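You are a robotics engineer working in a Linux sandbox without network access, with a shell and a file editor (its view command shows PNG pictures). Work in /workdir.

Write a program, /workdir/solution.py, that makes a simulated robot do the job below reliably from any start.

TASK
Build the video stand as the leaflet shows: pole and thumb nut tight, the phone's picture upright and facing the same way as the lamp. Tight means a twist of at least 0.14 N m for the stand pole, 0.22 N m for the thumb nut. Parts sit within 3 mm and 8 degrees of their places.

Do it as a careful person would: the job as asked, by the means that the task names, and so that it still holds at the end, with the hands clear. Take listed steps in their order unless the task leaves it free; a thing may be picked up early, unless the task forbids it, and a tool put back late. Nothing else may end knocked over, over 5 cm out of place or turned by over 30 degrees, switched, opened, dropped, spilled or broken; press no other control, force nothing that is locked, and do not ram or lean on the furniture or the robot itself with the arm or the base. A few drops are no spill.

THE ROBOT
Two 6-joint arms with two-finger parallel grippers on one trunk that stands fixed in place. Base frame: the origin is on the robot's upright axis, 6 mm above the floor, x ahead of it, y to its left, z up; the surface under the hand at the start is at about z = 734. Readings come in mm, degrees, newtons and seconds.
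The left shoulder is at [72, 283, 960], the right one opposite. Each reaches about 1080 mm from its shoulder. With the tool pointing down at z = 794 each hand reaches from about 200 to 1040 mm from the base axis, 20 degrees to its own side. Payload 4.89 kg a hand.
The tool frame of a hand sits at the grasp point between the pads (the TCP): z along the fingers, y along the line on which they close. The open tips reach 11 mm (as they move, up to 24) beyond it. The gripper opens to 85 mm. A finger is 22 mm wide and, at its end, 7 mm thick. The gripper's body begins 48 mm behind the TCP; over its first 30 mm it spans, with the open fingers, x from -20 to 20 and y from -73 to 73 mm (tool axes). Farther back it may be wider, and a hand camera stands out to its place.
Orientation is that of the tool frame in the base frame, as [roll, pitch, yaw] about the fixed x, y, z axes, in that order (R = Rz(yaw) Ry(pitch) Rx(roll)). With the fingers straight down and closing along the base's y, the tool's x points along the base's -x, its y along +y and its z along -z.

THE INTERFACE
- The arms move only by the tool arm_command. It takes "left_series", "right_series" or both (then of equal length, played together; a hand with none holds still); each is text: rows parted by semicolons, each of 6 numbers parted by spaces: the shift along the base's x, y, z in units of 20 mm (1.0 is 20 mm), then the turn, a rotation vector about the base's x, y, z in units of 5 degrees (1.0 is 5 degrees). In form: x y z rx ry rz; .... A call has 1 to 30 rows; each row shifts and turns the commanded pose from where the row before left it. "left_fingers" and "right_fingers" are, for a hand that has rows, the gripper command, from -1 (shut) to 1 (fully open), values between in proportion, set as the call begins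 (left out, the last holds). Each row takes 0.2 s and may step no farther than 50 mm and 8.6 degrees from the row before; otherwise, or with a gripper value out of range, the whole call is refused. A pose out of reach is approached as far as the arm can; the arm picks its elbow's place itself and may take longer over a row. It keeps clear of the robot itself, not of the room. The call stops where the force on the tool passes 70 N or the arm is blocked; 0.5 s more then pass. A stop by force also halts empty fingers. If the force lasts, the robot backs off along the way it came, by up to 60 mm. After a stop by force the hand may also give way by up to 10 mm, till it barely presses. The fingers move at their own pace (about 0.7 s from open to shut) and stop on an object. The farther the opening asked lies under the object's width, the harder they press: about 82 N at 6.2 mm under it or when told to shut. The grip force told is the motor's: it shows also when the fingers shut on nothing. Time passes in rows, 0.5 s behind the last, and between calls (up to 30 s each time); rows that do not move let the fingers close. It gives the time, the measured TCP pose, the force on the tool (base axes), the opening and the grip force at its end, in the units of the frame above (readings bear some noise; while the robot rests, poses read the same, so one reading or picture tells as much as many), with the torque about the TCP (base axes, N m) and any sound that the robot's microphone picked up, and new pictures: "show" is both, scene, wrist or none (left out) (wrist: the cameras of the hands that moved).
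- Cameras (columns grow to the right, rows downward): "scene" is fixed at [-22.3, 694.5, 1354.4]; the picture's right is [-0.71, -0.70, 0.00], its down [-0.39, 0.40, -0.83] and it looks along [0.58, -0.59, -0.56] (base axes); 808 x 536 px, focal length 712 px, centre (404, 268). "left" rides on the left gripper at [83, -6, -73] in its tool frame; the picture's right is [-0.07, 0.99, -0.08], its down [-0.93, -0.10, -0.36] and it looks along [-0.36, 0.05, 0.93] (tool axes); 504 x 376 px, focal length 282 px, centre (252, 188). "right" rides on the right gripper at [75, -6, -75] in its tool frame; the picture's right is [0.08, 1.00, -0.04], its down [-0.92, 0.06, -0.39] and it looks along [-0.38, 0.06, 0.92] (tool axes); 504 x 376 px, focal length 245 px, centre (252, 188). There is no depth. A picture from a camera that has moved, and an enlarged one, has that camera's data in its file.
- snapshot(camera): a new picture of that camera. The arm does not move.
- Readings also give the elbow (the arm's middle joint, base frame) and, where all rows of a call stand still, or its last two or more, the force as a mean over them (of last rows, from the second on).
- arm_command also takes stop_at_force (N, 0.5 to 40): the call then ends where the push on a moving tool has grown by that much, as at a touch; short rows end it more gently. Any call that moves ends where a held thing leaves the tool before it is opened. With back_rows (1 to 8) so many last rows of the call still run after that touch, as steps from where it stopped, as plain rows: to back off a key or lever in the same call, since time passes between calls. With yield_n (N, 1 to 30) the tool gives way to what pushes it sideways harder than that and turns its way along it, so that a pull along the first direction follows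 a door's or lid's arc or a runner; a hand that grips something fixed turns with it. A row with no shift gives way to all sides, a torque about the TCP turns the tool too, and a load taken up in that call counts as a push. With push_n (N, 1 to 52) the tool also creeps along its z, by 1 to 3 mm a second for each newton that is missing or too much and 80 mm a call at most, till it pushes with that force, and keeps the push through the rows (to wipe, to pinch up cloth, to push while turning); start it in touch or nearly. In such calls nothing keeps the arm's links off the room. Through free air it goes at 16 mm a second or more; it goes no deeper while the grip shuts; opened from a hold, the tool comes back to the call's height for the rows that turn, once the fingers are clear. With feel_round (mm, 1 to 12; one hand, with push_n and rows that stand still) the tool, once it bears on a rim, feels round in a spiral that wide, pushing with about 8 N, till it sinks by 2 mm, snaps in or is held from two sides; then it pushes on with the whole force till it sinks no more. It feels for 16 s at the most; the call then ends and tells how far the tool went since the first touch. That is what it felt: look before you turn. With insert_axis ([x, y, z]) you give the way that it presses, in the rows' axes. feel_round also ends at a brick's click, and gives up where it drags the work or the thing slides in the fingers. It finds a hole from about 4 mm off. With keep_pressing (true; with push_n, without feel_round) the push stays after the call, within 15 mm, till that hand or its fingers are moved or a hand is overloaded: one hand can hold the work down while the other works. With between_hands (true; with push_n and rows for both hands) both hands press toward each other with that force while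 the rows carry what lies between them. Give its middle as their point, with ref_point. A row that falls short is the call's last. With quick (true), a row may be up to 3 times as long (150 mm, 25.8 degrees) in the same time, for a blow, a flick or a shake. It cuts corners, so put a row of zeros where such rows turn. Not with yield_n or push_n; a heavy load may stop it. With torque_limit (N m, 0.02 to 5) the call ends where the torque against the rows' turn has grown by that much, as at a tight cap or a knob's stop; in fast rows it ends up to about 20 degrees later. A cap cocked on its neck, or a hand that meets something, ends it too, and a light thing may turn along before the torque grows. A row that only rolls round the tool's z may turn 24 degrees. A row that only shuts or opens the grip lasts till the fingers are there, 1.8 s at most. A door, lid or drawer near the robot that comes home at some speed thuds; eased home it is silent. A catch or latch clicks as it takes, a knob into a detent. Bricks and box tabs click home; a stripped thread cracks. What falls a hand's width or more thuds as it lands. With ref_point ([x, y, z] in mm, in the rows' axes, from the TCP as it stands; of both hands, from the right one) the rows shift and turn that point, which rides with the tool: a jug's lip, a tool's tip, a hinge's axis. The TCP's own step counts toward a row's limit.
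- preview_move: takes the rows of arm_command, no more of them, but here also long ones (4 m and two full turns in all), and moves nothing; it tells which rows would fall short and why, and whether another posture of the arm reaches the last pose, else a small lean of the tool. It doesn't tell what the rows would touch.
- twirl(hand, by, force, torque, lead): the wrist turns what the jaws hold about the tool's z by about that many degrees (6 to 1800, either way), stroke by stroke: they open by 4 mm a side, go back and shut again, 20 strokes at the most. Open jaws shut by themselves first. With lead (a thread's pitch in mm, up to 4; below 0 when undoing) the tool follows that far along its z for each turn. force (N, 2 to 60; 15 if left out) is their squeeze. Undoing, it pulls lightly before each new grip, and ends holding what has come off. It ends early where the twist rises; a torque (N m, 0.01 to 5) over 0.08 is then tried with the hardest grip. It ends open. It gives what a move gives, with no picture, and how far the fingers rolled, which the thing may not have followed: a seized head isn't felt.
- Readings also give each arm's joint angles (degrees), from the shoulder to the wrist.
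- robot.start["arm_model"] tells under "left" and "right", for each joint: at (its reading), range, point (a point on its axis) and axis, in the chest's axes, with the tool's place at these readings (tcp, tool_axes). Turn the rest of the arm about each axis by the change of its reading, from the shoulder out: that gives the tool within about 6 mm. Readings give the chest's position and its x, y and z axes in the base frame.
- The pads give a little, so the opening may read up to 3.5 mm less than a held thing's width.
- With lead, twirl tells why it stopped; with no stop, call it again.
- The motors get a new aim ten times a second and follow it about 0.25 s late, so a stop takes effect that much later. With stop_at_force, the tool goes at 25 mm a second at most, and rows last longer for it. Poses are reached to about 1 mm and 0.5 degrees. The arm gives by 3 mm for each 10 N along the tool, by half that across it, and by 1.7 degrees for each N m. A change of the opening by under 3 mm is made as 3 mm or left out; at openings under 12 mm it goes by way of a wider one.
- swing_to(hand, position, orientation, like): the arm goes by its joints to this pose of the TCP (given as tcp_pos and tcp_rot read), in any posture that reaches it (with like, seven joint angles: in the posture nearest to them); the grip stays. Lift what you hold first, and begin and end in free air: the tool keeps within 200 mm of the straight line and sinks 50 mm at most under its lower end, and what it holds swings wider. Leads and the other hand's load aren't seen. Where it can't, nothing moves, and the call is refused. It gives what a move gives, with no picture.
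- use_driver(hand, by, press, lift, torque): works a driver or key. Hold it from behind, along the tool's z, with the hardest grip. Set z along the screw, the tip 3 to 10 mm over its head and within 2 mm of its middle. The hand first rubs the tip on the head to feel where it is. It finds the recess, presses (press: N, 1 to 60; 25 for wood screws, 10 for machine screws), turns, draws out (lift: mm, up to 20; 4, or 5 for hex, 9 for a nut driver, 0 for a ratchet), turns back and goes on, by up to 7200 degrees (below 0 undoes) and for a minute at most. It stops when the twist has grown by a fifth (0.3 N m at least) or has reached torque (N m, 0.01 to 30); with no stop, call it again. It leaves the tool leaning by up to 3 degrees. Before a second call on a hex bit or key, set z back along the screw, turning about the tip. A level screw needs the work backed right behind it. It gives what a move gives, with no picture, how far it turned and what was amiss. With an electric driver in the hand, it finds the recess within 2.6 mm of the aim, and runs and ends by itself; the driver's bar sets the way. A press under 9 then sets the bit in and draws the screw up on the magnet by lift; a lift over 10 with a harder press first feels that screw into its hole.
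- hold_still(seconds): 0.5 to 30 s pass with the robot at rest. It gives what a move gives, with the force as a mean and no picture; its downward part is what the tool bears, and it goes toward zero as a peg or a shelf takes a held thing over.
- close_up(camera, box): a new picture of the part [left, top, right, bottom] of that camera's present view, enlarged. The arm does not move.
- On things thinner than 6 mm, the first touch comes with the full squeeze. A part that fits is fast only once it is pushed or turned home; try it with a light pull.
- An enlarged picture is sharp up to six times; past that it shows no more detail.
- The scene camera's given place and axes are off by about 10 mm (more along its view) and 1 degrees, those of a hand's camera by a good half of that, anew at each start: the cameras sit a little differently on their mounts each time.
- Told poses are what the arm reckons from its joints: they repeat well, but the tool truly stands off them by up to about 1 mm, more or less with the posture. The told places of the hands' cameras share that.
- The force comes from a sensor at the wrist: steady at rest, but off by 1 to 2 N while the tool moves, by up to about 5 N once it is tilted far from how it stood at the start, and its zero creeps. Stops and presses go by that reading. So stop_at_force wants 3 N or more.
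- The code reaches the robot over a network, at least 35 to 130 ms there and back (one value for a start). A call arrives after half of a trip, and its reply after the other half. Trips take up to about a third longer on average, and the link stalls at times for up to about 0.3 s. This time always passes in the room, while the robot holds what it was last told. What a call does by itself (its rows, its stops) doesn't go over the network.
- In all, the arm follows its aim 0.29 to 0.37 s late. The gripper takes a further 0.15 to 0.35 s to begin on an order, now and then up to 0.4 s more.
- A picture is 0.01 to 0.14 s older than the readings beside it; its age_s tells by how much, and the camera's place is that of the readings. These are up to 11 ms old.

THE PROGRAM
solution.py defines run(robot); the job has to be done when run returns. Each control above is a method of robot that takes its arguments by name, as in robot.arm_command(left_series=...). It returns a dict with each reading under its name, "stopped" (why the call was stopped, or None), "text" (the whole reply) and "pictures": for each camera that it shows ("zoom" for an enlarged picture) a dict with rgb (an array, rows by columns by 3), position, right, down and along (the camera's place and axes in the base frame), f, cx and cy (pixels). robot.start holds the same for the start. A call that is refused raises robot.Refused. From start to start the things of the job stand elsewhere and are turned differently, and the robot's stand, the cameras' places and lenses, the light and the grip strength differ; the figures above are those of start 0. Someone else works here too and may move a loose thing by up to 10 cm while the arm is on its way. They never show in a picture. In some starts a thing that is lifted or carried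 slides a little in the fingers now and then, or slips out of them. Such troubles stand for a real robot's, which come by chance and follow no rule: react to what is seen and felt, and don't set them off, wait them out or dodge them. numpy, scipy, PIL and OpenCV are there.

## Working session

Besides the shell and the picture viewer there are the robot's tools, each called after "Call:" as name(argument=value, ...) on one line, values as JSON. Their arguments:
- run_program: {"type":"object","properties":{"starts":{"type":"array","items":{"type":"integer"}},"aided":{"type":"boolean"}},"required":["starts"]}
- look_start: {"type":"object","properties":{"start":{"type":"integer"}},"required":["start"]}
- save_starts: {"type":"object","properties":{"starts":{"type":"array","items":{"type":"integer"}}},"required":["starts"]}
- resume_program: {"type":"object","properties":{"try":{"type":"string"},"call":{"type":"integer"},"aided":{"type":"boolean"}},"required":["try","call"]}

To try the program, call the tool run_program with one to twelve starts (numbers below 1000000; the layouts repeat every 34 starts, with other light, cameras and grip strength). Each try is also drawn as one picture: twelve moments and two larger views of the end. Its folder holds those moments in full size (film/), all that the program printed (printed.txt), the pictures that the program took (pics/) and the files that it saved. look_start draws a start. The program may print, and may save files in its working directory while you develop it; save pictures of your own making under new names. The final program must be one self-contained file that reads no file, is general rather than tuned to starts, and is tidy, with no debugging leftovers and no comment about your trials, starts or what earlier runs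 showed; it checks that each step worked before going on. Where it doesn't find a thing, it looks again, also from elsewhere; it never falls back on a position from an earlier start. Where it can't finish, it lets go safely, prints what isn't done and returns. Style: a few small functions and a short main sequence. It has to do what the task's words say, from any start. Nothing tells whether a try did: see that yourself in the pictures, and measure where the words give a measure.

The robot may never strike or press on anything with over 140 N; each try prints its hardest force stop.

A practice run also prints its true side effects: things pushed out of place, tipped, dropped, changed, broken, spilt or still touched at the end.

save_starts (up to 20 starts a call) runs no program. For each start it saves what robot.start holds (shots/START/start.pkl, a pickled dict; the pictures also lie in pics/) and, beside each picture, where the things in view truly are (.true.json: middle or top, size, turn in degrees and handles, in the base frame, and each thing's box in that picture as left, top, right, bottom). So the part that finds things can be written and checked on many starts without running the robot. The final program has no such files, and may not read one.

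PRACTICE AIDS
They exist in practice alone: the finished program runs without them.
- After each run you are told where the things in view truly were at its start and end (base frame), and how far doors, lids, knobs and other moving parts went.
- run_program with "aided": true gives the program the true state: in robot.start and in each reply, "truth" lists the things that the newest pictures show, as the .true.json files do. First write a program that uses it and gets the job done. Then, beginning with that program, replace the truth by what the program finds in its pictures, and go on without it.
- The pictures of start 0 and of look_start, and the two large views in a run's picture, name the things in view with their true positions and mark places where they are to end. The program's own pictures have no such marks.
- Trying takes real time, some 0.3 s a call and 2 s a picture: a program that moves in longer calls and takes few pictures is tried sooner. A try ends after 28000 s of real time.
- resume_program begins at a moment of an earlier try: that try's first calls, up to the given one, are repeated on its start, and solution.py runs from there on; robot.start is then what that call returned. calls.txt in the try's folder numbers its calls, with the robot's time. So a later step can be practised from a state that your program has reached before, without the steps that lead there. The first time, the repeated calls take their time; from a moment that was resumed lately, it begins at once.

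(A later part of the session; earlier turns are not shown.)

```bash
cd /workdir && ls && wc -l src/*.py && cat build.sh && cat src/a_geometry.py src/b_parts.py
```

```text
build.sh
dev
pics
runs
shots
solution.py
src
start0
tools
view
  193 src/a_geometry.py
  150 src/b_parts.py
  166 src/c_arm.py
  276 src/d_vision.py
  182 src/e_bench.py
  187 src/f_search.py
  142 src/g_plan.py
  172 src/h_handle.py
   98 src/i_main.py
 1566 total
#!/bin/bash
# build.sh            -> final program;  build.sh dev [main]  -> with logging hooks (and another main)
cd /workdir
python - "$@" <<'PY'
import sys,glob
files=sorted(glob.glob('src/*.py'))
core="\n\n\n".join(open(f).read().strip("\n") for f in files)+"\n"
open('dev/core.py','w').write(core+"\n\n"+open('dev/hooks.py').read())
out=core
if len(sys.argv)>1:
    for f in ['dev/hooks.py']+[f'dev/{n}.py' for n in sys.argv[2:]]: out+="\n\n"+open(f).read()
open('solution.py','w').write(out)
compile(out,'solution.py','exec')
PY
"""Builds the live video stand in the order of its leaflet.

The hand cameras find each part by matching a model of it to their pictures. Grips and paths are chosen for their
clearance, a part is measured again in the hand above its seat, and every step is checked by camera or by force.
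Lengths are in mm, angles in degrees and forces in N; a pose is a 4 x 4 matrix, in the base frame unless said.
"""
from contextlib import suppress
from dataclasses import dataclass, replace
from functools import cached_property, lru_cache
from itertools import islice, pairwise, product

import cv2
import numpy as np
from numpy.linalg import inv, norm
from scipy import ndimage
from scipy.spatial import ConvexHull, KDTree
from scipy.spatial.transform import Rotation


class Setback(Exception):
    """A step did not go as planned."""


# ---------------------------------------------------------------- geometry

X, Y, Z = np.eye(3)


def pose(shift=(0, 0, 0), turn=(0, 0, 0)):
    matrix = np.eye(4)
    matrix[:3, :3] = cv2.Rodrigues(np.radians(turn))[0]
    matrix[:3, 3] = shift
    return matrix


def put(frame, points):
    return points @ frame[:3, :3].T + frame[:3, 3]


def unit(vectors):
    return vectors / (norm(vectors, axis=-1, keepdims=True) + 1e-12)


def turn_between(start, end):
    """The rotation vector that turns one pose into the other."""
    return Rotation.from_matrix(end[:3, :3] @ start[:3, :3].T).as_rotvec(degrees=True)


def angle_between(a, b):
    return np.degrees(np.arccos(np.clip(unit(a) @ unit(b), -1, 1)))


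def alike(a, b, distance, angle):
    return norm(a[:3, 3] - b[:3, 3]) < distance and norm(turn_between(a, b)) < angle


def heading(frame):
    return np.degrees(np.arctan2(frame[1, 0], frame[0, 0]))


def turned(frame, turn, pivot):
    return pose(pivot, turn) @ pose(-pivot) @ frame


def line(start, end, step=45):
    """Poses on the straight way to the end, each within one row of the one before."""
    shift, turn = end[:3, 3] - start[:3, 3], turn_between(start, end)
    count = int(max(norm(shift) / step, norm(turn) / 8)) + 1
    return [pose(shift * t) @ turned(start, turn * t, start[:3, 3]) for t in np.arange(1, count + 1) / count]


def in_rows(stations):
    """A path through the stations in as few rows as the arm takes."""
    kept = [stations[0]]
    for here, after in pairwise(stations[1:]):
        if len(line(kept[-1], after)) > 2:
            kept.append(here)
    return [tool for a, b in pairwise(kept + stations[-1:]) for tool in line(a, b)]


def best_first(scored):
    return sorted(scored, key=lambda item: -item[0])


def first_of(results):
    return next(filter(None, results), None)


def thinned(items, most):
    return items if len(items) <= most else items[np.linspace(0, len(items) - 1, most).astype(int)]


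def box(x, y, z, at=(0, 0)):
    """The corners of a box; x and y are half widths or ranges, z is a range."""
    spans = [(-span, span) if np.isscalar(span) else span for span in (x, y, z)]
    return np.array(list(product(*spans)), float) + (*at, 0)


def rod(*rings, at=(0, 0)):
    """The corners of a round body, from rings of (radius, height)."""
    a = np.linspace(0, 2 * np.pi, 4 * int(2.5 * np.sqrt(rings[0][0])), endpoint=False)
    return np.vstack([np.c_[r * np.cos(a), r * np.sin(a), z + 0 * a] for r, z in rings]) + (*at, 0)


def patch(x, y, z, at=(0, 0)):
    return box(x, y, (z - 0.01, z + 0.02), at)


def spot(radius, z, at=(0, 0)):
    return rod((radius, z - 0.01), (radius, z + 0.02), at=at)


class Shape:
    """A body made of convex solids, each given as (colour, corners)."""

    def __init__(self, *solids):
        self.colours = [colour for colour, _ in solids]
        self.hulls = [ConvexHull(corners) for _, corners in solids]
        self.steps = [np.clip(np.ptp(corners, axis=0).max() / 60, 1.5, 6) for _, corners in solids]
        planes = [np.unique(hull.equations.round(5), axis=0) for hull in self.hulls]
        self.planes = np.vstack(planes)
        self.firsts = np.cumsum([0] + [len(p) for p in planes[:-1]])
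        self.corners = np.vstack([corners for _, corners in solids])
        self.middle = (self.corners.min(0) + self.corners.max(0)) / 2
        self.radius = norm(self.corners - self.middle, axis=1).max()

    @cached_property
    def edges(self):
        """Samples along the edges: points, tangents, the normals of the two faces that meet there, and colours."""
        samples = []
        for hull, step, colour in zip(self.hulls, self.steps, self.colours):
            for (face, k), other in np.ndenumerate(hull.neighbors):
                normals = hull.equations[[face, other], :3]
                a, b = hull.points[np.delete(hull.simplices[face], k)]
                if other > face and normals[0] @ normals[1] < 0.9999 and norm(b - a) > 0.3:
                    count = max(1, round(norm(b - a) / step))
                    samples += [(a + (b - a) * (i + 0.5) / count, unit(b - a), *normals, colour) for i in range(count)]
        return [np.array(column) for column in zip(*samples)]

    @cached_property
    def skin(self):
        """Samples of the outer faces: points, normals and colours."""
        random, samples, colours = np.random.default_rng(0), [], []
        for hull, step, colour in zip(self.hulls, self.steps, self.colours):
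            a, b, c = hull.points[hull.simplices.T]
            areas = norm(np.cross(b - a, c - a), axis=1)
            faces = random.choice(len(areas), int(hull.area / step ** 2 / 3), p=areas / areas.sum())
            points = np.einsum("nk,nkj->nj", random.dirichlet((1, 1, 1), len(faces)), hull.points[hull.simplices[faces]])
            samples.append(np.c_[points, hull.equations[faces, :3]])
            colours += [colour] * len(faces)
        points, normals = np.hsplit(np.vstack(samples), 2)
        outer = self.gap(points + 0.005 * normals) > 0
        return points[outer], normals[outer], np.array(colours)[outer]

    @cached_property
    def cloud(self):
        """Evenly spread points that stand for the body in clearance checks."""
        points = np.vstack([self.corners, self.edges[0], self.skin[0]])
        return points[np.unique((points / 3).round(), axis=0, return_index=True)[1]]

    def gap(self, points):
        """How far each point lies outside the body."""
        heights = self.planes[:, :3] @ points.T + self.planes[:, 3:]
        return np.min([rows.max(0) for rows in np.split(heights, self.firsts[1:])], axis=0)

    def hides(self, points, eye):
        """Whether the body lies between each point and the eye; the eye's own housing does not count."""
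        near = points @ self.planes[:, :3].T + self.planes[:, 3]
        drop = near - (self.planes[:, :3] @ eye + self.planes[:, 3]) + 1e-9
        crossing = near / drop
        enters = np.maximum.reduceat(np.where(drop > 0, crossing, 0), self.firsts, axis=1)
        leaves = np.minimum.reduceat(np.where(drop < 0, crossing, 1), self.firsts, axis=1)
        return (enters < np.minimum(leaves, 1 - 25 / norm(points - eye, axis=1, keepdims=True))).any(1)

    def seen_edges(self, eye, most):
        """Points on the edges that show from the eye, the way out across each and, on the outline, the colour within."""
        points, _, left, right, _ = self.edges
        a, b = ((eye - points) * left).sum(1) > 0, ((eye - points) * right).sum(1) > 0
        chosen = thinned(np.flatnonzero((a != b) | (a & ((left * right).sum(1) < 0.6))), most)
        chosen = chosen[~self.hides(points[chosen] + 0.1 * (left[chosen] + right[chosen]), eye)]
        points, tangents, left, right, colours = (column[chosen] for column in self.edges)
        across = unit(np.cross(tangents, points - eye))
        across *= np.sign((across * (left + right)).sum(1, keepdims=True) + 1e-9)
        return points, across, np.where(self.hides(2 * (points + across) - eye, eye), ANY, colours)

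    def seen_skin(self, eye, most):
        """Points and colours of the coloured faces that show from the eye."""
        points, normals, colours = self.skin
        facing = thinned(np.flatnonzero(((unit(eye - points) * normals).sum(1) > 0.3) & (colours != ANY)), most)
        facing = facing[~self.hides(points[facing] + 0.1 * normals[facing], eye)]
        return points[facing], colours[facing]


# ---------------------------------------------------------------- the parts
# Each model has its origin under its middle or peg, z up and -y to the front. All of a set share one size factor.

DARK, PALE, BEIGE, BLUE, RED, YELLOW, GREEN, ANY = range(8)
ROUND = 15      # the step in which a round part's turn about its own axis is tried
BOARD_HALF, BOARD_TOP = np.array([330, 150]), 12
PEG = box(5.9, 5.9, (0, 11))
BAR_SOCKETS = (-105, 0), (105, 0), (0, -48)
BOARD_SOCKETS = (-268, 90), (-178, 90), (-228, 5), (168, 5), (230, 5)


@dataclass(frozen=True)
class Grip:
    point: tuple            # lies between the pads
    width: float
    yaws: tuple             # lines on which the fingers may close; 0 is the part's x
    depths: tuple           # how far the tips may reach past the point, best first
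    squeeze: float = 8      # how far under the width the fingers are told to go
    roll: float = 0         # 90 where the fingers close along the part's z instead of its y


@dataclass(frozen=True)
class Kind:
    shape: Shape                # the colour of its first solid is what the search goes by
    symmetry: int = 360         # the turn about z after which it looks the same
    rests: tuple = ((0, 0),)    # the tilts about x and y in which it lies still
    grips: tuple = ()
    depth: float = 0            # how far it sinks into or over its seat
    torque: float = 0           # N m to screw it tight with, if it has a thread
    twins: tuple = ()           # turns about its middle after which it looks much the same


def rounded(x, y, z, radius):
    """A plate in the x-z plane with round corners."""
    cuts = radius * (1 - np.sin(np.radians([0, 30, 60, 90])))
    return np.vstack([box(x - a, y, (z[0] + b, z[1] - b)) for a, b in zip(cuts, cuts[::-1])])


ALL_ROUND = tuple(range(0, 180, ROUND))
ON_ANY_SIDE = (0, 0), (90, 0), (180, 0)

BOARD = Kind(Shape(
    (BEIGE, box(*BOARD_HALF, (0, BOARD_TOP))), (ANY, rod((16, 12), (16, 24), at=(292, 5))),
    (ANY, box(23.5, 11.6, (12, 24), (232, -70))), (ANY, box(72.6, 11.8, (12, 26), (232, 94))),
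    (ANY, box(36.5, 7, (12, 24), (168, -110))), *[(ANY, box(15.5, 15.5, (12, 23.5), at)) for at in BOARD_SOCKETS],
    *[(ANY, patch(7.3, 7.3, 23.5, at)) for at in BOARD_SOCKETS]))
BOARD_OUTLINE = Kind(Shape((BEIGE, np.r_[box(*BOARD_HALF, (5, 11.8)), box(*BOARD_HALF - 0.2, (5, 12))])))
LEAFLET = Kind(Shape(
    (RED, spot(9.7, 0.04, (105.5, 45.4))), (YELLOW, spot(9.7, 0.04, (167.5, 45.4))), (DARK, spot(34.2, 0, (105.5, 45.4))),
    (ANY, box(210, (0, 297), (-2, 0)))), rests=((60, 0),))
FOOT = Kind(Shape(
    (DARK, rod((58, 2), (58, 12), (54, 16))), (ANY, rod((4, 16), (4, 26), (3, 28)))), ROUND)
POLE = Kind(Shape(
    (DARK, rod((13.1, 22), (13.1, 50))), (PALE, rod((13, 0), (13, 22))), (PALE, rod((13, 50), (13, 58), (12, 59))),
    (ANY, rod((4, 59), (4, 80), (3, 81)))), ROUND, ((0, 0), (90, 0)),
    (Grip((0, 0, 38), 26, ALL_ROUND, (12, 6, 2), squeeze=26),), depth=10, torque=0.24)
BAR = Kind(Shape(
    (DARK, rounded(123, (0, 12), (-16, 16), 6)[:, [0, 2, 1]]), (DARK, box(10, (-38, -16), (0, 12))),
    (ANY, box(10, (-58, -38), (0, 12))), (ANY, spot(4.2, 12)),
    *[(ANY, patch(half, half, 12, at)) for at in BAR_SOCKETS for half in (10, 7.2)]),
    grips=tuple(Grip((x, 0, 6), 32, (90,), (4,)) for x in (26, -26, 45, -45)), depth=22)
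NUT = Kind(Shape(
    (RED, rod((15.9, 4), (15.9, 16))), (RED, rod((10, 0), (10, 4))), (ANY, spot(4.3, 16))), ROUND, (*ON_ANY_SIDE, (28, 0)),
    (Grip((0, 0, 10), 31, ALL_ROUND, (5, 3, 1), squeeze=31),), depth=10, torque=0.36, twins=(X * 180,))
RISER = Kind(Shape(
    (BLUE, box(10, 10, (11, 39.5))), (BLUE, PEG), (ANY, patch(7.25, 7.25, 39.5))), 90, ON_ANY_SIDE,
    (Grip((0, 0, 28), 20, (0, 90), (10, 5, 1)),), depth=11)
CRADLE = Kind(Shape(
    (DARK, box(70.4, 8.55, (11, 31.6))), (DARK, PEG), (DARK, patch(67.8, 6, 31.6))), 180, (*ON_ANY_SIDE, (50, 0), (0, 9)),
    (*[Grip((x, 0, 21.3), 17.1, (90,), (7, 3)) for x in (0, 20, -20)],
     *[Grip((x, 0, 21.3), 20.6, (90,), (6, 2), roll=90) for x in (30, -30, 45, -45)]), depth=11)
HOLDER = Kind(Shape(
    (RED, rod((14, 14), (14, 35), (8, 11))), (RED, PEG), (ANY, spot(11.9, 35))), 90, (*ON_ANY_SIDE, (60, 0), (44, 44)),
    (Grip((0, 0, 25), 28, ALL_ROUND, (9, 5, 2)),), depth=11, twins=(Z * 22, Z * 45, Z * 68))
LAMP = Kind(Shape(
    (DARK, box(21, (6, 23.7), (14, 40))), (DARK, box(35, 6, (14, 60))), (DARK, box(35, (-13, 23.7), (11, 14))),
    (DARK, PEG), (DARK, patch(19.6, (7.4, 22.5), 40)), (PALE, box(29.3, (-6.02, -5.99), (17.5, 57.5))),
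    *[(DARK, box(4, (-13, -10.5), (14, 60), (x, 0))) for x in (31, -31)],
    *[(DARK, box(1.7, (-10.5, -6), (14, 58), (x, 0))) for x in (33.3, -33.3)]),
    rests=((0, 0), (21, 0), (-31, 0), (93, 0), (-90, 0), (-131, 0), (180, 0), (0, 21), (0, -21), (0, 90), (0, -90)),
    grips=(Grip((0, 0, 40), 70, (0,), (10, 5, 0)), Grip((0, 0, 52), 12, (90,), (9,)),
           *[Grip((x, 0, 35.5), 49, (90,), (8, 4), roll=90) for x in (20, -20)]), depth=11)
MICROPHONE = Kind(Shape(
    (DARK, rod((10, 1), (10, 44))), (PALE, rod((10, 44), (10, 62), (8, 65)))), ROUND, ON_ANY_SIDE,
    (Grip((0, 0, 48), 20, ALL_ROUND, (10, 5, 1)),), depth=18)
BATTERY = Kind(Shape(
    (GREEN, np.r_[box(17.7, 5, (50, 57)), box(16.7, 6, (50, 57)), box(16.7, 5, (50, 58))]),
    (ANY, np.r_[box(17.7, 5, (0, 50)), box(16.7, 6, (0, 50))])), 180, (*ON_ANY_SIDE, (0, 90)),
    (Grip((0, 0, 46), 35.4, (0,), (6, 2, -1.5)), Grip((0, 0, 46), 12, (90,), (8, -1.5))), depth=24)
DIFFUSER = Kind(Shape(
    (YELLOW, np.r_[box(31, 1.5, (3, 54)), box(28, 1.5, (0, 57))])), 180, ((0, 0), (90, 0)),
    (Grip((0, 0, 51), 3, (90,), (3,)), Grip((0, 0, 16), 62, (0,), (0.5,))), depth=44)
WINDSCREEN = Kind(Shape(
    (YELLOW, rod((16.5, 0), (16.5, 29), (13, 34), (6, 37)))), ROUND, (*ON_ANY_SIDE, (28, 0)),
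    (Grip((0, 0, 25), 33, ALL_ROUND, (8, 4), squeeze=4),), depth=26)
PHONE = Kind(Shape(
    (GREEN, rounded(66, 4.2, (0, 64), 7)), (ANY, box(62, (-4.22, -4.19), (3, 61)))), 180, ((0, 0), (90, 0), (-90, 0)),
    (Grip((0, 0, 50), 8.4, (90,), (10,), squeeze=5), *[Grip((x, 0, 32), 64, (90,), (2.5,), roll=90) for x in (40, -40)]),
    depth=14)


@dataclass(eq=False)
class Thing:
    name: str
    kind: Kind
    parent: "Thing" = None      # what it is fitted to
    seat: tuple = None          # where its origin then lies on that
    play: int = 360             # the step of the turns about z in which it may sit there
    pose: np.ndarray = None     # None while its place is not known
    size: float = 1.0
    fitted: bool = False

    @property
    def shape(self):
        return self.kind.shape

    @property
    def frame(self):
        """Takes points of the model to the base frame."""
        return self.pose * (self.size, self.size, self.size, 1)

    @property
    def middle(self):
        return put(self.frame, self.shape.middle)

    def seats(self):
        """All poses in which it sits properly on its parent."""
        return [self.parent.pose @ pose(np.multiply(self.seat, self.size), Z * turn) for turn in range(0, 360, self.play)]


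def kit():
    """The parts in the leaflet's order."""
    foot = Thing("stand foot", FOOT, fitted=True)
    pole = Thing("stand pole", POLE, foot, (0, 0, 18.2), ROUND)
    bar = Thing("cross bar", BAR, pole, (0, 0, 59), ROUND)
    nut = Thing("thumb nut", NUT, pole, (0, 0, 71), ROUND)
    lamp_riser = Thing("lamp's riser", RISER, bar, (*BAR_SOCKETS[0], 1), 90)
    mic_riser = Thing("microphone's riser", RISER, bar, (*BAR_SOCKETS[1], 1), 90)
    cradle = Thing("phone cradle", CRADLE, bar, (*BAR_SOCKETS[2], 1), 180)
    holder = Thing("microphone holder", HOLDER, mic_riser, (0, 0, 28.5), 90)
    lamp = Thing("video lamp", LAMP, lamp_riser, (0, 0, 28.5))
    microphone = Thing("microphone", MICROPHONE, holder, (0, 0, 17), ROUND)
    diffuser = Thing("amber diffuser", DIFFUSER, lamp, (0, -8.3, 16), 180)
    battery = Thing("lamp battery", BATTERY, lamp, (0, 15, 16), 180)
    windscreen = Thing("windscreen", WINDSCREEN, microphone, (0, 0, 38.5), ROUND)
    phone = Thing("demo phone", PHONE, cradle, (0, 0, 17.6))
    return [foot, pole, bar, nut, lamp_riser, mic_riser, cradle, holder, lamp, microphone, diffuser, battery,
            windscreen, phone]
```

```bash
cd /workdir && cat src/c_arm.py src/d_vision.py
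```

```text
# ---------------------------------------------------------------- the arms

OPEN = 85
LINK_RADIUS = 62
GIVE = 0.3      # how far the arm gives for each newton along the tool


def tip_reach(opening):
    """How far the finger tips reach beyond the TCP; they swing forward as they shut."""
    return np.sqrt(57 ** 2 - (opening / 2 - 5.2) ** 2) - 32.3


@lru_cache(maxsize=None)
def hand_shape(*openings):
    """The room that the hand takes, in the tool frame, as its fingers move between these openings."""
    def finger(opening):
        y, z = opening / 2, tip_reach(opening)
        return [np.r_[box(11, (y, y + 7), (z - 38, z - 3)), box(8, (y, y + 7), (z - 38, z))],
                box(8, (y + 7, y + 14), (z - 38, z - 5)),
                np.r_[box(20, (y + 1, y + 18), (z - 52, z - 36)), box(15, (y + 1, y + 34), (z - 58, z - 42)),
                      box(20, (y / 3, 57 + y / 2), (-90, -66))]]
    links = [np.vstack(corners) for corners in zip(*map(finger, openings))]
    body = [box(22, 44, (-100, -46)), rod((42, -310), (42, -96))[::4], box((-58, -30), 22, (-122, -76)),
            box((64, 106), 25, (-122, -74)), box((30, 80), 15, (-130, -102))]
    return Shape(*[(DARK, corners) for corners in links + [link * (1, -1, 1) for link in links] + body])


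def camera_pose(picture):
    axes = np.array([picture["right"], picture["down"], picture["along"]]).T
    return pose(picture["position"], Rotation.from_matrix(axes).as_rotvec(degrees=True))


class Arm:
    def __init__(self, robot, side):
        start = robot.start
        self.robot, self.side, self.sign = robot, side, 1 if side == "left" else -1
        self.model = {key: np.array(value, float) for key, value in start["arm_model"][side].items()}
        self.chest = pose(start["chest position"])
        self.aim = None             # the commanded pose, from which the next rows count
        self.load = None            # the thing in the fingers
        self.hold = None            # its pose in the tool frame
        self.grip = 0               # the opening at which the fingers met it
        self.source = None          # its pose at that time
        self.barred = []            # poses that it has turned out not to reach
        self.read(start)
        self.mount = inv(self.tool) @ camera_pose(start["pictures"][side])
        self.focal = start["pictures"][side]["f"]
        self.mount_error = np.eye(4)
        self.white = None           # the camera's colour cast

    @property
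    def hand(self):
        return hand_shape(round(self.opening))

    @property
    def busy(self):
        return self.load is not None

    @property
    def eye(self):
        return (self.tool @ self.mount)[:3, 3]

    @property
    def roll(self):
        """The wrist's angle, counted about the tool's z."""
        return self.joints[6] * np.sign(self.model["axis"][6] @ self.model["tool_axes"][2])

    @property
    def bodies(self):
        """The hand and its load, each with its frame on the tool."""
        return [(self.hand, np.eye(4))] + ([(self.load.shape, inv(self.tool) @ self.load.frame)] if self.load else [])

    def read(self, reply):
        position, angles, joints, self.force, self.moment, self.opening = (reply[f"{self.side}_{key}"] for key in (
            "tcp_pos", "tcp_rot", "joint angles", "wrist_force", "moment", "opening"))
        self.tool = pose(position, Rotation.from_euler("xyz", angles, degrees=True).as_rotvec(degrees=True))
        self.joints = np.array(joints)
        if self.aim is None or reply["stopped"] or not self.near(self.aim):
            self.aim = self.tool
        if self.load:
            self.load.pose = self.tool @ self.hold
            if self.opening < max(self.grip - 3.7, 0.4 * self.grip):
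                lost, self.load = self.load, None
                raise Setback(f"the {lost.name} slipped out of the fingers")
        return reply

    def near(self, goal):
        return alike(self.tool, goal, 4, 2)

    def follow(self, poses, opening=None, **options):
        """Runs the tool through these poses, a row each; tells why it was stopped, if it was."""
        if opening is not None:
            options[f"{self.side}_fingers"] = float(np.clip(2 * opening / OPEN - 1, -1, 1))
        for first in range(0, len(poses), 30):
            part = poses[first:first + 30]
            rows = [np.r_[(b[:3, 3] - a[:3, 3]) / 20, turn_between(a, b) / 5] for a, b in zip([self.aim] + part, part)]
            series = "; ".join(" ".join(f"{value:.5f}" for value in row) for row in rows)
            self.aim = part[-1]
            reply = self.read(self.robot.arm_command(**{f"{self.side}_series": series}, **options))
            if self.aim is not part[-1] or "push_n" in options:
                self.aim = self.tool
                break
        return reply["stopped"]

    def move(self, goal, step=45, **options):
        return self.follow(line(self.aim, goal, step) + [goal], **options)

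    def reach(self, goal, **options):
        """Moves to the goal and, unless stopped, takes up what the joints' play leaves of the way."""
        for _ in range(0 if self.move(goal, **options) else 3):
            left = (goal - self.tool)[:3, 3]
            if alike(self.tool, goal, 10, 3) and norm(left * (1, 1, 0.3)) > 0.35:
                self.move(pose(0.8 * left) @ self.aim)

    def fingers(self, opening):
        return self.follow([self.aim], opening)

    def take(self, part, hold):
        self.load, self.hold, self.grip, self.source = part, hold, self.opening, part.pose

    def ease(self):
        """Takes off what is left of a downward push."""
        self.move(pose(Z * GIVE * self.force[2]) @ self.aim)
        self.aim = self.tool

    def forward(self, joints):
        """The tool's pose, and a point on each joint's axis with that axis."""
        frame, points, axes = self.chest, [], []
        for point, axis, angle in zip(self.model["point"], self.model["axis"], joints - self.model["at"]):
            points.append(put(frame, point))
            axes.append(frame[:3, :3] @ axis)
            joint = pose(point, axis * angle)
            joint[:3, 3] -= joint[:3, :3] @ point
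            frame = frame @ joint
        tool = frame @ pose(self.model["tcp"])
        tool[:3, :3] = tool[:3, :3] @ self.model["tool_axes"].T
        return tool, np.array(points), np.array(axes)

    def solve(self, goal, seed=None):
        """Joint angles that reach the goal in the arm's usual posture, well within their ranges, or None."""
        if seed is None and any(alike(goal, barred, 60, 12) for barred in self.barred):
            return None
        joints = np.array(self.model["at"] if seed is None else seed)
        for _ in range(25):
            tool, points, axes = self.forward(joints)
            error = np.r_[goal[:3, 3] - tool[:3, 3], 300 * cv2.Rodrigues(goal[:3, :3] @ tool[:3, :3].T)[0][:, 0]]
            if norm(error) < 1:
                if seed is None:
                    joints[6] = (joints[6] + 180) % 360 - 180
                low, high = self.model["range"].T
                within = ((joints > low + 7) & (joints < high - 7)) | (low == high)
                return joints if within.all() and 20 < joints[5] < 160 and joints[3] > 15 else None
            jacobian = np.r_[np.cross(axes, tool[:3, 3] - points).T, 300 * axes.T]
            step = np.degrees(np.linalg.solve(jacobian.T @ jacobian + 10 * np.eye(7), jacobian.T @ error))
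            joints += step * min(1, 30 / np.abs(step).max())
        return None

    def links(self, joints):
        """Centres of balls that cover the arm from the shoulder to the wrist."""
        _, points, axes = self.forward(joints)
        shoulder, elbow, wrist, knuckle = points[[1, 3, 4, 5]]
        beside = elbow + axes[1] * ((shoulder - elbow) @ axes[1])
        chain = [shoulder, beside, elbow, wrist, knuckle, points[6] + axes[6] * ((knuckle - points[6]) @ axes[6])]
        return np.vstack([np.linspace(a, b, int(norm(b - a) / 45) + 2) for a, b in zip(chain, chain[1:])])


# ---------------------------------------------------------------- seeing

PICTURE = np.array([504, 376])
DIRECTIONS = 8


def ramp(value, low, high):
    return np.clip((value - low) / (high - low), 0, 1)


def colour_cast(image):
    """The colour of grey in a picture: that of its bright pixels, the yellowish ones aside."""
    pixels = image.reshape(-1, 3)[::7] + 1.0
    pixels = pixels[(pixels.sum(1) > np.median(pixels.sum(1)) * 0.8) & (pixels.max(1) < 250)]
    blueness = pixels[:, 2] / pixels.sum(1)
    grey = pixels[blueness > np.percentile(blueness, 60)]
    return np.median(grey / grey.mean(1, keepdims=True), axis=0)


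def joined(first, second):
    """Two tiles one above the other, evened out in brightness along their seam."""
    gain = np.sqrt(np.median((first[-1].sum(1) + 1.0) / (second[0].sum(1) + 1.0)))
    return np.vstack([first / gain, second * gain])


def in_sight(points, eye, bodies):
    """Whether each point is behind none of the bodies, given as (shape, frame)."""
    shown, rays = np.ones(len(points), bool), unit(points - eye)
    for shape, frame in bodies:
        middle = put(frame, shape.middle) - eye
        passing = shown & (middle @ middle - (rays @ middle) ** 2 < shape.radius ** 2)
        if passing.any():
            shown[passing] = ~shape.hides(put(inv(frame), (points - 1.5 * rays)[passing]), put(inv(frame), eye))
    return shown


class View:
    """A hand camera's picture, with the camera's place and both hands as they stood."""

    def __init__(self, arm, picture, image, distance, hands):
        self.arm, self.hands = arm, hands
        self.told, self.focal = camera_pose(picture), picture["f"]
        self.centre = np.array([picture["cx"], picture["cy"]]) - 0.5
        self.image = np.ascontiguousarray((image / arm.white).clip(0, 255).round(), np.uint8)
        self.grain = distance / self.focal      # mm for each pixel
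        self.nudge = np.zeros(3)                # what is left of the camera's error in this one picture
        self.blurred = lru_cache(maxsize=3)(lambda sigma: cv2.GaussianBlur(self.image, (0, 0), sigma))

    @property
    def pose(self):
        return self.told @ self.arm.mount_error @ pose(self.nudge)

    @property
    def eye(self):
        return self.pose[:3, 3]

    def project(self, points):
        local = put(inv(self.pose), points)
        return local[..., :2] / np.maximum(local[..., 2:], 1) * self.focal + self.centre

    def frames(self, pixels):
        return ((pixels > 2) & (pixels < np.array(self.image.shape[1::-1]) - 3)).all(-1)

    def shows(self, points, others):
        """Whether the points are in the picture and not behind a hand or one of the other things."""
        bodies = self.hands + [(thing.shape, thing.frame) for thing in others]
        return self.frames(self.project(points)) & in_sight(points, self.eye, bodies)

    @cached_property
    def clear(self):
        """The pixels that the hands leave free."""
        rows, columns = np.mgrid[4:self.image.shape[0]:8, 4:self.image.shape[1]:8]
        rays = np.c_[(np.c_[columns.ravel(), rows.ravel()] - self.centre) / self.focal, np.ones(rows.size)]
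        free = self.shows(put(self.pose, rays * self.grain * self.focal), []).reshape(rows.shape)
        return cv2.resize(cv2.erode(free.astype(np.uint8), np.ones((3, 3))), self.image.shape[1::-1]) > 0

    @cached_property
    def colours(self):
        """For each of the parts' colours, how well each pixel has it, from 0 to 1."""
        hue, saturation, value = cv2.split(cv2.cvtColor(self.blurred(0.8) + np.float32(4), cv2.COLOR_RGB2HSV))
        value = value / np.percentile(value[::4, ::4], 85)

        def tint(middle, spread, least):
            off = np.abs((hue - middle + 180) % 360 - 180)
            return ramp(off, spread + 4, spread) * ramp(saturation, least - 0.06, least + 0.04) * ramp(value, 0.08, 0.16)
        tints = [tint(220, 20, 0.45), tint(-3, 19, 0.5), tint(44, 21, 0.4), tint(155, 40, 0.25)]
        plain = 1 - np.max(tints, axis=0)
        beige = tint(45, 35, 0.11) * ramp(value, 0.3, 0.45) * plain
        return np.stack([ramp(value, 0.68, 0.48) * plain, ramp(value, 0.35, 0.55) * plain, beige, *tints]).astype(np.float16)

    @cached_property
    def evidence(self):
        """The colour maps and, after them, a map for each direction of how near an edge is; from -100 to 100."""
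        image = self.blurred(max(0.8, 0.5 / self.grain))
        slope_x, slope_y = (cv2.Sobel(image, cv2.CV_32F, *order, scale=0.25) for order in ((1, 0), (0, 1)))
        scale, width = max(1, 0.6 / self.grain) / (image.mean(2) + 40), 2 * round(1.5 / self.grain) + 1
        maps = list(self.colours)
        for angle in np.arange(DIRECTIONS) * np.pi / DIRECTIONS:
            slope = cv2.addWeighted(slope_x, np.cos(angle), slope_y, np.sin(angle), 0)
            power = np.einsum("ijk,ijk->ij", slope, slope)
            aligned = power / (np.einsum("ijk,ijk->ij", slope_x, slope_x) + np.einsum("ijk,ijk->ij", slope_y, slope_y) + 1)
            strength = aligned ** 3 * power / (power + (0.2 / scale) ** 2)
            maps.append(cv2.blur(cv2.dilate(strength, np.ones((width, width))), (width, width)))
        return np.stack([((layer * 200 - 100) * self.clear).astype(np.int8) for layer in maps])

    def sample(self, layers, pixels):
        columns, rows = np.moveaxis(pixels.round().astype(int), -1, 0)
        _, height, width = self.evidence.shape
        return self.evidence[layers, rows.clip(0, height - 1), columns.clip(0, width - 1)] * self.frames(pixels)

    def unexplained(self, colour, points, others):
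        """Whether each point shows the colour where none of the other things would give it."""
        known = np.zeros(self.image.shape[:2], np.uint8)
        for thing in filter(self.covers, others):
            for own, hull in zip(thing.shape.colours, thing.shape.hulls):
                if own in (colour, ANY):
                    corners = self.project(put(thing.frame, hull.points)).clip(-1e4, 1e4).round().astype(np.int32)
                    cv2.fillConvexPoly(known, cv2.convexHull(corners), 1)
        pixels = self.project(points)
        known = ndimage.map_coordinates(cv2.dilate(known, np.ones((7, 7))), pixels.T[::-1], order=0)
        return (self.sample(colour, pixels) > 0) & (known == 0)

    def agreement(self, thing, places, origin):
        """A quick score for the thing, shifted from the origin to each of the places."""
        eye, shifts = put(inv(thing.frame), self.eye), (self.project(places) - self.project(origin))[:, None]
        (edges, across, _), (skin, colours) = thing.shape.seen_edges(eye, 110), thing.shape.seen_skin(eye, 70)
        pixels = self.project(put(thing.frame, edges))
        right, down = (self.project(put(thing.frame, edges + across)) - pixels).T
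        directions = ANY + np.round(np.arctan2(down, right) / np.pi * DIRECTIONS).astype(int) % DIRECTIONS
        return sum(self.sample(layers, at + shifts).sum(1) / max(1, len(layers))
                   for layers, at in [(directions, pixels), (colours, self.project(put(thing.frame, skin)))])

    def has(self, colours, pixels):
        """How well each pixel has its colour."""
        columns, rows = np.moveaxis(pixels.round().astype(int), -1, 0)
        _, height, width = self.colours.shape
        return self.colours[colours % ANY, rows.clip(0, height - 1), columns.clip(0, width - 1)].astype(float)

    def nearest_edges(self, points, across, colours, reach):
        """For points on a model's edges: how far off the pictured edge is, and how much it counts."""
        reach = max(reach, 3 * self.grain)
        steps, stride = np.linspace(-reach, reach, 25), reach / 12 / self.grain
        pixels = self.project(points[:, None] + across[:, None] * steps[:, None]).astype(np.float32)
        profile = cv2.remap(self.blurred(max(0.7, round(0.6 * stride, 1))), pixels, None, cv2.INTER_CUBIC,
                            borderMode=cv2.BORDER_REPLICATE).astype(float)
        slope = norm(profile[:, 2:] - profile[:, :-2], axis=2) / min(1, stride)
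        before, here, after = slope[:, :-2], slope[:, 1:-1], slope[:, 2:]
        contrast = (here / (profile[:, 2:-2].mean(2) + 40)) ** 2
        weights = ((here >= before) & (here > after)) * contrast / (contrast + 0.06)
        weights *= np.exp(-(1.5 * steps[2:-2] / reach) ** 2)
        aside = unit(pixels[:, -1:] - pixels[:, :1]) * (2 + stride)
        within, beyond = (self.has(colours[:, None], pixels[:, 2:-2] + way * aside) for way in (-1, 1))
        weights *= np.where(colours[:, None] == ANY, 0.7, (0.1 + 0.9 * within) * (1 - 0.7 * beyond * (colours[:, None] != PALE)))
        best = np.arange(len(points)), weights.argmax(1)
        between = np.clip(0.5 * (before - after)[best] / ((before - 2 * here + after)[best] - 1e-6), -1, 1)
        return steps[best[1] + 2] + between * reach / 12, weights[best]

    def outline(self, thing, others, reach):
        """The thing's edge points that show here and the way across each, with what nearest_edges tells about them."""
        points, across, colours = thing.shape.seen_edges(put(inv(thing.frame), self.eye), 700)
        points, across = put(thing.frame, points), across @ thing.pose[:3, :3].T
        shown = self.shows(points, [other for other in others if other.name != thing.name])
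        if not shown.any():
            return np.zeros((0, 3)), np.zeros((0, 3)), np.zeros(0), np.zeros(0)
        return (points[shown], across[shown], *self.nearest_edges(points[shown], across[shown], colours[shown], reach))

    def covers(self, thing):
        """The share of the thing that lies within the picture."""
        return self.frames(self.project(put(thing.frame, thinned(thing.shape.cloud, 80)))).mean()


def fit(groups, views, others, reaches, calibrate=False, level=()):
    """Moves each group of things as one until their edges lie on the pictured ones, in ever finer rounds.

    The first thing of a group counts most; if it is among the level ones, the group keeps its tilt. With calibrate,
    the cameras' mounts and the size of the very first thing are found as well. Gives each group's likeness.
    """
    arms = list(dict.fromkeys(view.arm for view in views))
    sizes = [6] * len(groups) + [3] * len(views) + [6] * len(arms) + [1]
    keys = [id(item) for item in (*groups, *views, *arms)] + ["size"]
    slots = dict(zip(keys, np.split(np.arange(sum(sizes)), np.cumsum(sizes))))

    def motion(points, across, pivot):
        return np.c_[across, np.radians(np.cross(points - pivot, across))]

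    for reach in reaches:
        blocks, offsets, weights = [np.zeros((0, sum(sizes)))], [[]], [[]]
        for view, group in product(views, groups):
            for thing in filter(view.covers, group):
                points, across, offset, weight = view.outline(thing, others, reach)
                block, axes = np.zeros((len(points), sum(sizes))), view.pose[:3, :3]
                block[:, slots[id(group)]] = motion(points, across, group[0].middle)
                block[:, slots[id(view)]] = -across @ axes
                if calibrate:
                    block[:, slots[id(view.arm)]] = -motion(points, across, view.eye) @ np.kron(np.eye(2), axes)
                    block[:, -1] = (thing is groups[0][0]) * (across * (points - thing.pose[:3, 3])).sum(1) / 300
                blocks.append(block)
                offsets.append(offset)
                weights.append(weight * (1 if thing is group[0] else 0.15))
        stiffness, pull = np.full(sum(sizes), 0.02), np.zeros(sum(sizes))
        for view in views:
            stiffness[slots[id(view)]], pull[slots[id(view)]] = 8, -8 * view.nudge
        for group in groups:
            stiffness[slots[id(group)][3:5]] += 1e6 * (group[0] in level)
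        step = robust_step(np.vstack(blocks), np.concatenate(offsets), np.concatenate(weights), stiffness, pull, reach)
        for group in groups:
            (shift, turn), pivot = step[slots[id(group)]].reshape(2, 3), group[0].middle
            for thing in group:
                thing.pose = pose(shift) @ turned(thing.pose, turn, pivot)
        for view in views:
            view.nudge = view.nudge + step[slots[id(view)]]
        for arm in arms:
            arm.mount_error = arm.mount_error @ pose(*step[slots[id(arm)]].reshape(2, 3))
        groups[0][0].size *= 1 + step[-1] / 300
    scores = [likeness(group, views, others) for group in groups]
    for view in views:
        view.nudge = np.zeros(3)
    return scores


def robust_step(jacobian, offsets, weights, stiffness, pull, reach):
    """Damped least squares that pays less and less heed to stray offsets."""
    step = np.zeros(len(stiffness))
    for spread in (0.8, 0.5, 0.3, 0.25, 0.25):
        weighted = jacobian.T * weights / (1 + ((offsets - jacobian @ step) / (spread * reach)) ** 2) ** 2
        step = np.linalg.solve(weighted @ jacobian + np.diag(stiffness), weighted @ offsets + pull)
    return step


def likeness(group, views, others):
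    """How well the pictures bear out the poses of these things, by their edges and colours, from 0 to 1."""
    edges, colours = [], []
    for thing, view in product(group, views):
        if view.covers(thing):
            edges += list(view.outline(thing, others, 1.5)[3])
            points, expected = thing.shape.seen_skin(put(inv(thing.frame), view.eye), 300)
            points = put(thing.frame, points)
            shown = view.shows(points, [other for other in others if other.name != thing.name])
            colours += list(view.has(expected[shown], view.project(points[shown])))
    return np.mean(edges) * np.mean(colours) if min(len(edges), len(colours)) > 15 else 0.0


def coloured(colour, views, grid):
    """Which points of the grid have the colour from most sides."""
    points = grid.reshape(-1, 3)
    left = np.arange(len(points))
    agree, differ = np.zeros((2, len(points)), int)
    for view in views:
        votes = view.sample(colour, view.project(points[left]))
        agree[left] += votes > 0
        differ[left] += votes < 0
        left = left[differ[left] <= len(views) / 3]
    return ((agree >= 2) & (agree >= 1.5 * differ + 1)).reshape(grid.shape[:3])


def blobs(colour, views, grid, chosen, others):
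    """Clumps of the chosen points whose colour the known things don't account for, largest first."""
    fresh = np.zeros(chosen.shape, int)
    fresh[chosen] = sum(view.unexplained(colour, grid[chosen], others).astype(int) for view in views)
    labels, points = ndimage.label(fresh >= 2)[0][fresh >= 2], grid[fresh >= 2]
    return sorted((points[labels == label] for label in np.unique(labels)), key=len, reverse=True)


def guesses(thing, tilt, views, places):
    """The thing at rest in this tilt, turned and placed in the two ways that match the pictures best, with scores."""
    anchor, middle, ranked = thing.shape.hulls[0].points.mean(0), places.mean(0), []
    upright = tilt[0] % 180 == 0 and tilt[1] == 0
    for yaw in range(0, thing.kind.symmetry if upright else 360, 5 if thing.shape.radius > 65 else ROUND):
        attitude = pose(turn=Z * yaw) @ pose(turn=(*tilt, 0))
        height = -put(attitude, thing.shape.corners - anchor)[:, 2].min() * thing.size * Z
        guess = replace(thing, pose=pose(middle + height) @ attitude @ pose(-anchor * thing.size))
        score = sum(view.agreement(guess, places + height, middle + height) for view in views) + np.zeros(len(places))
        ranked.append((score.max(), replace(thing, pose=pose(places[score.argmax()] - middle) @ guess.pose)))
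    return best_first(ranked)[:2]
```

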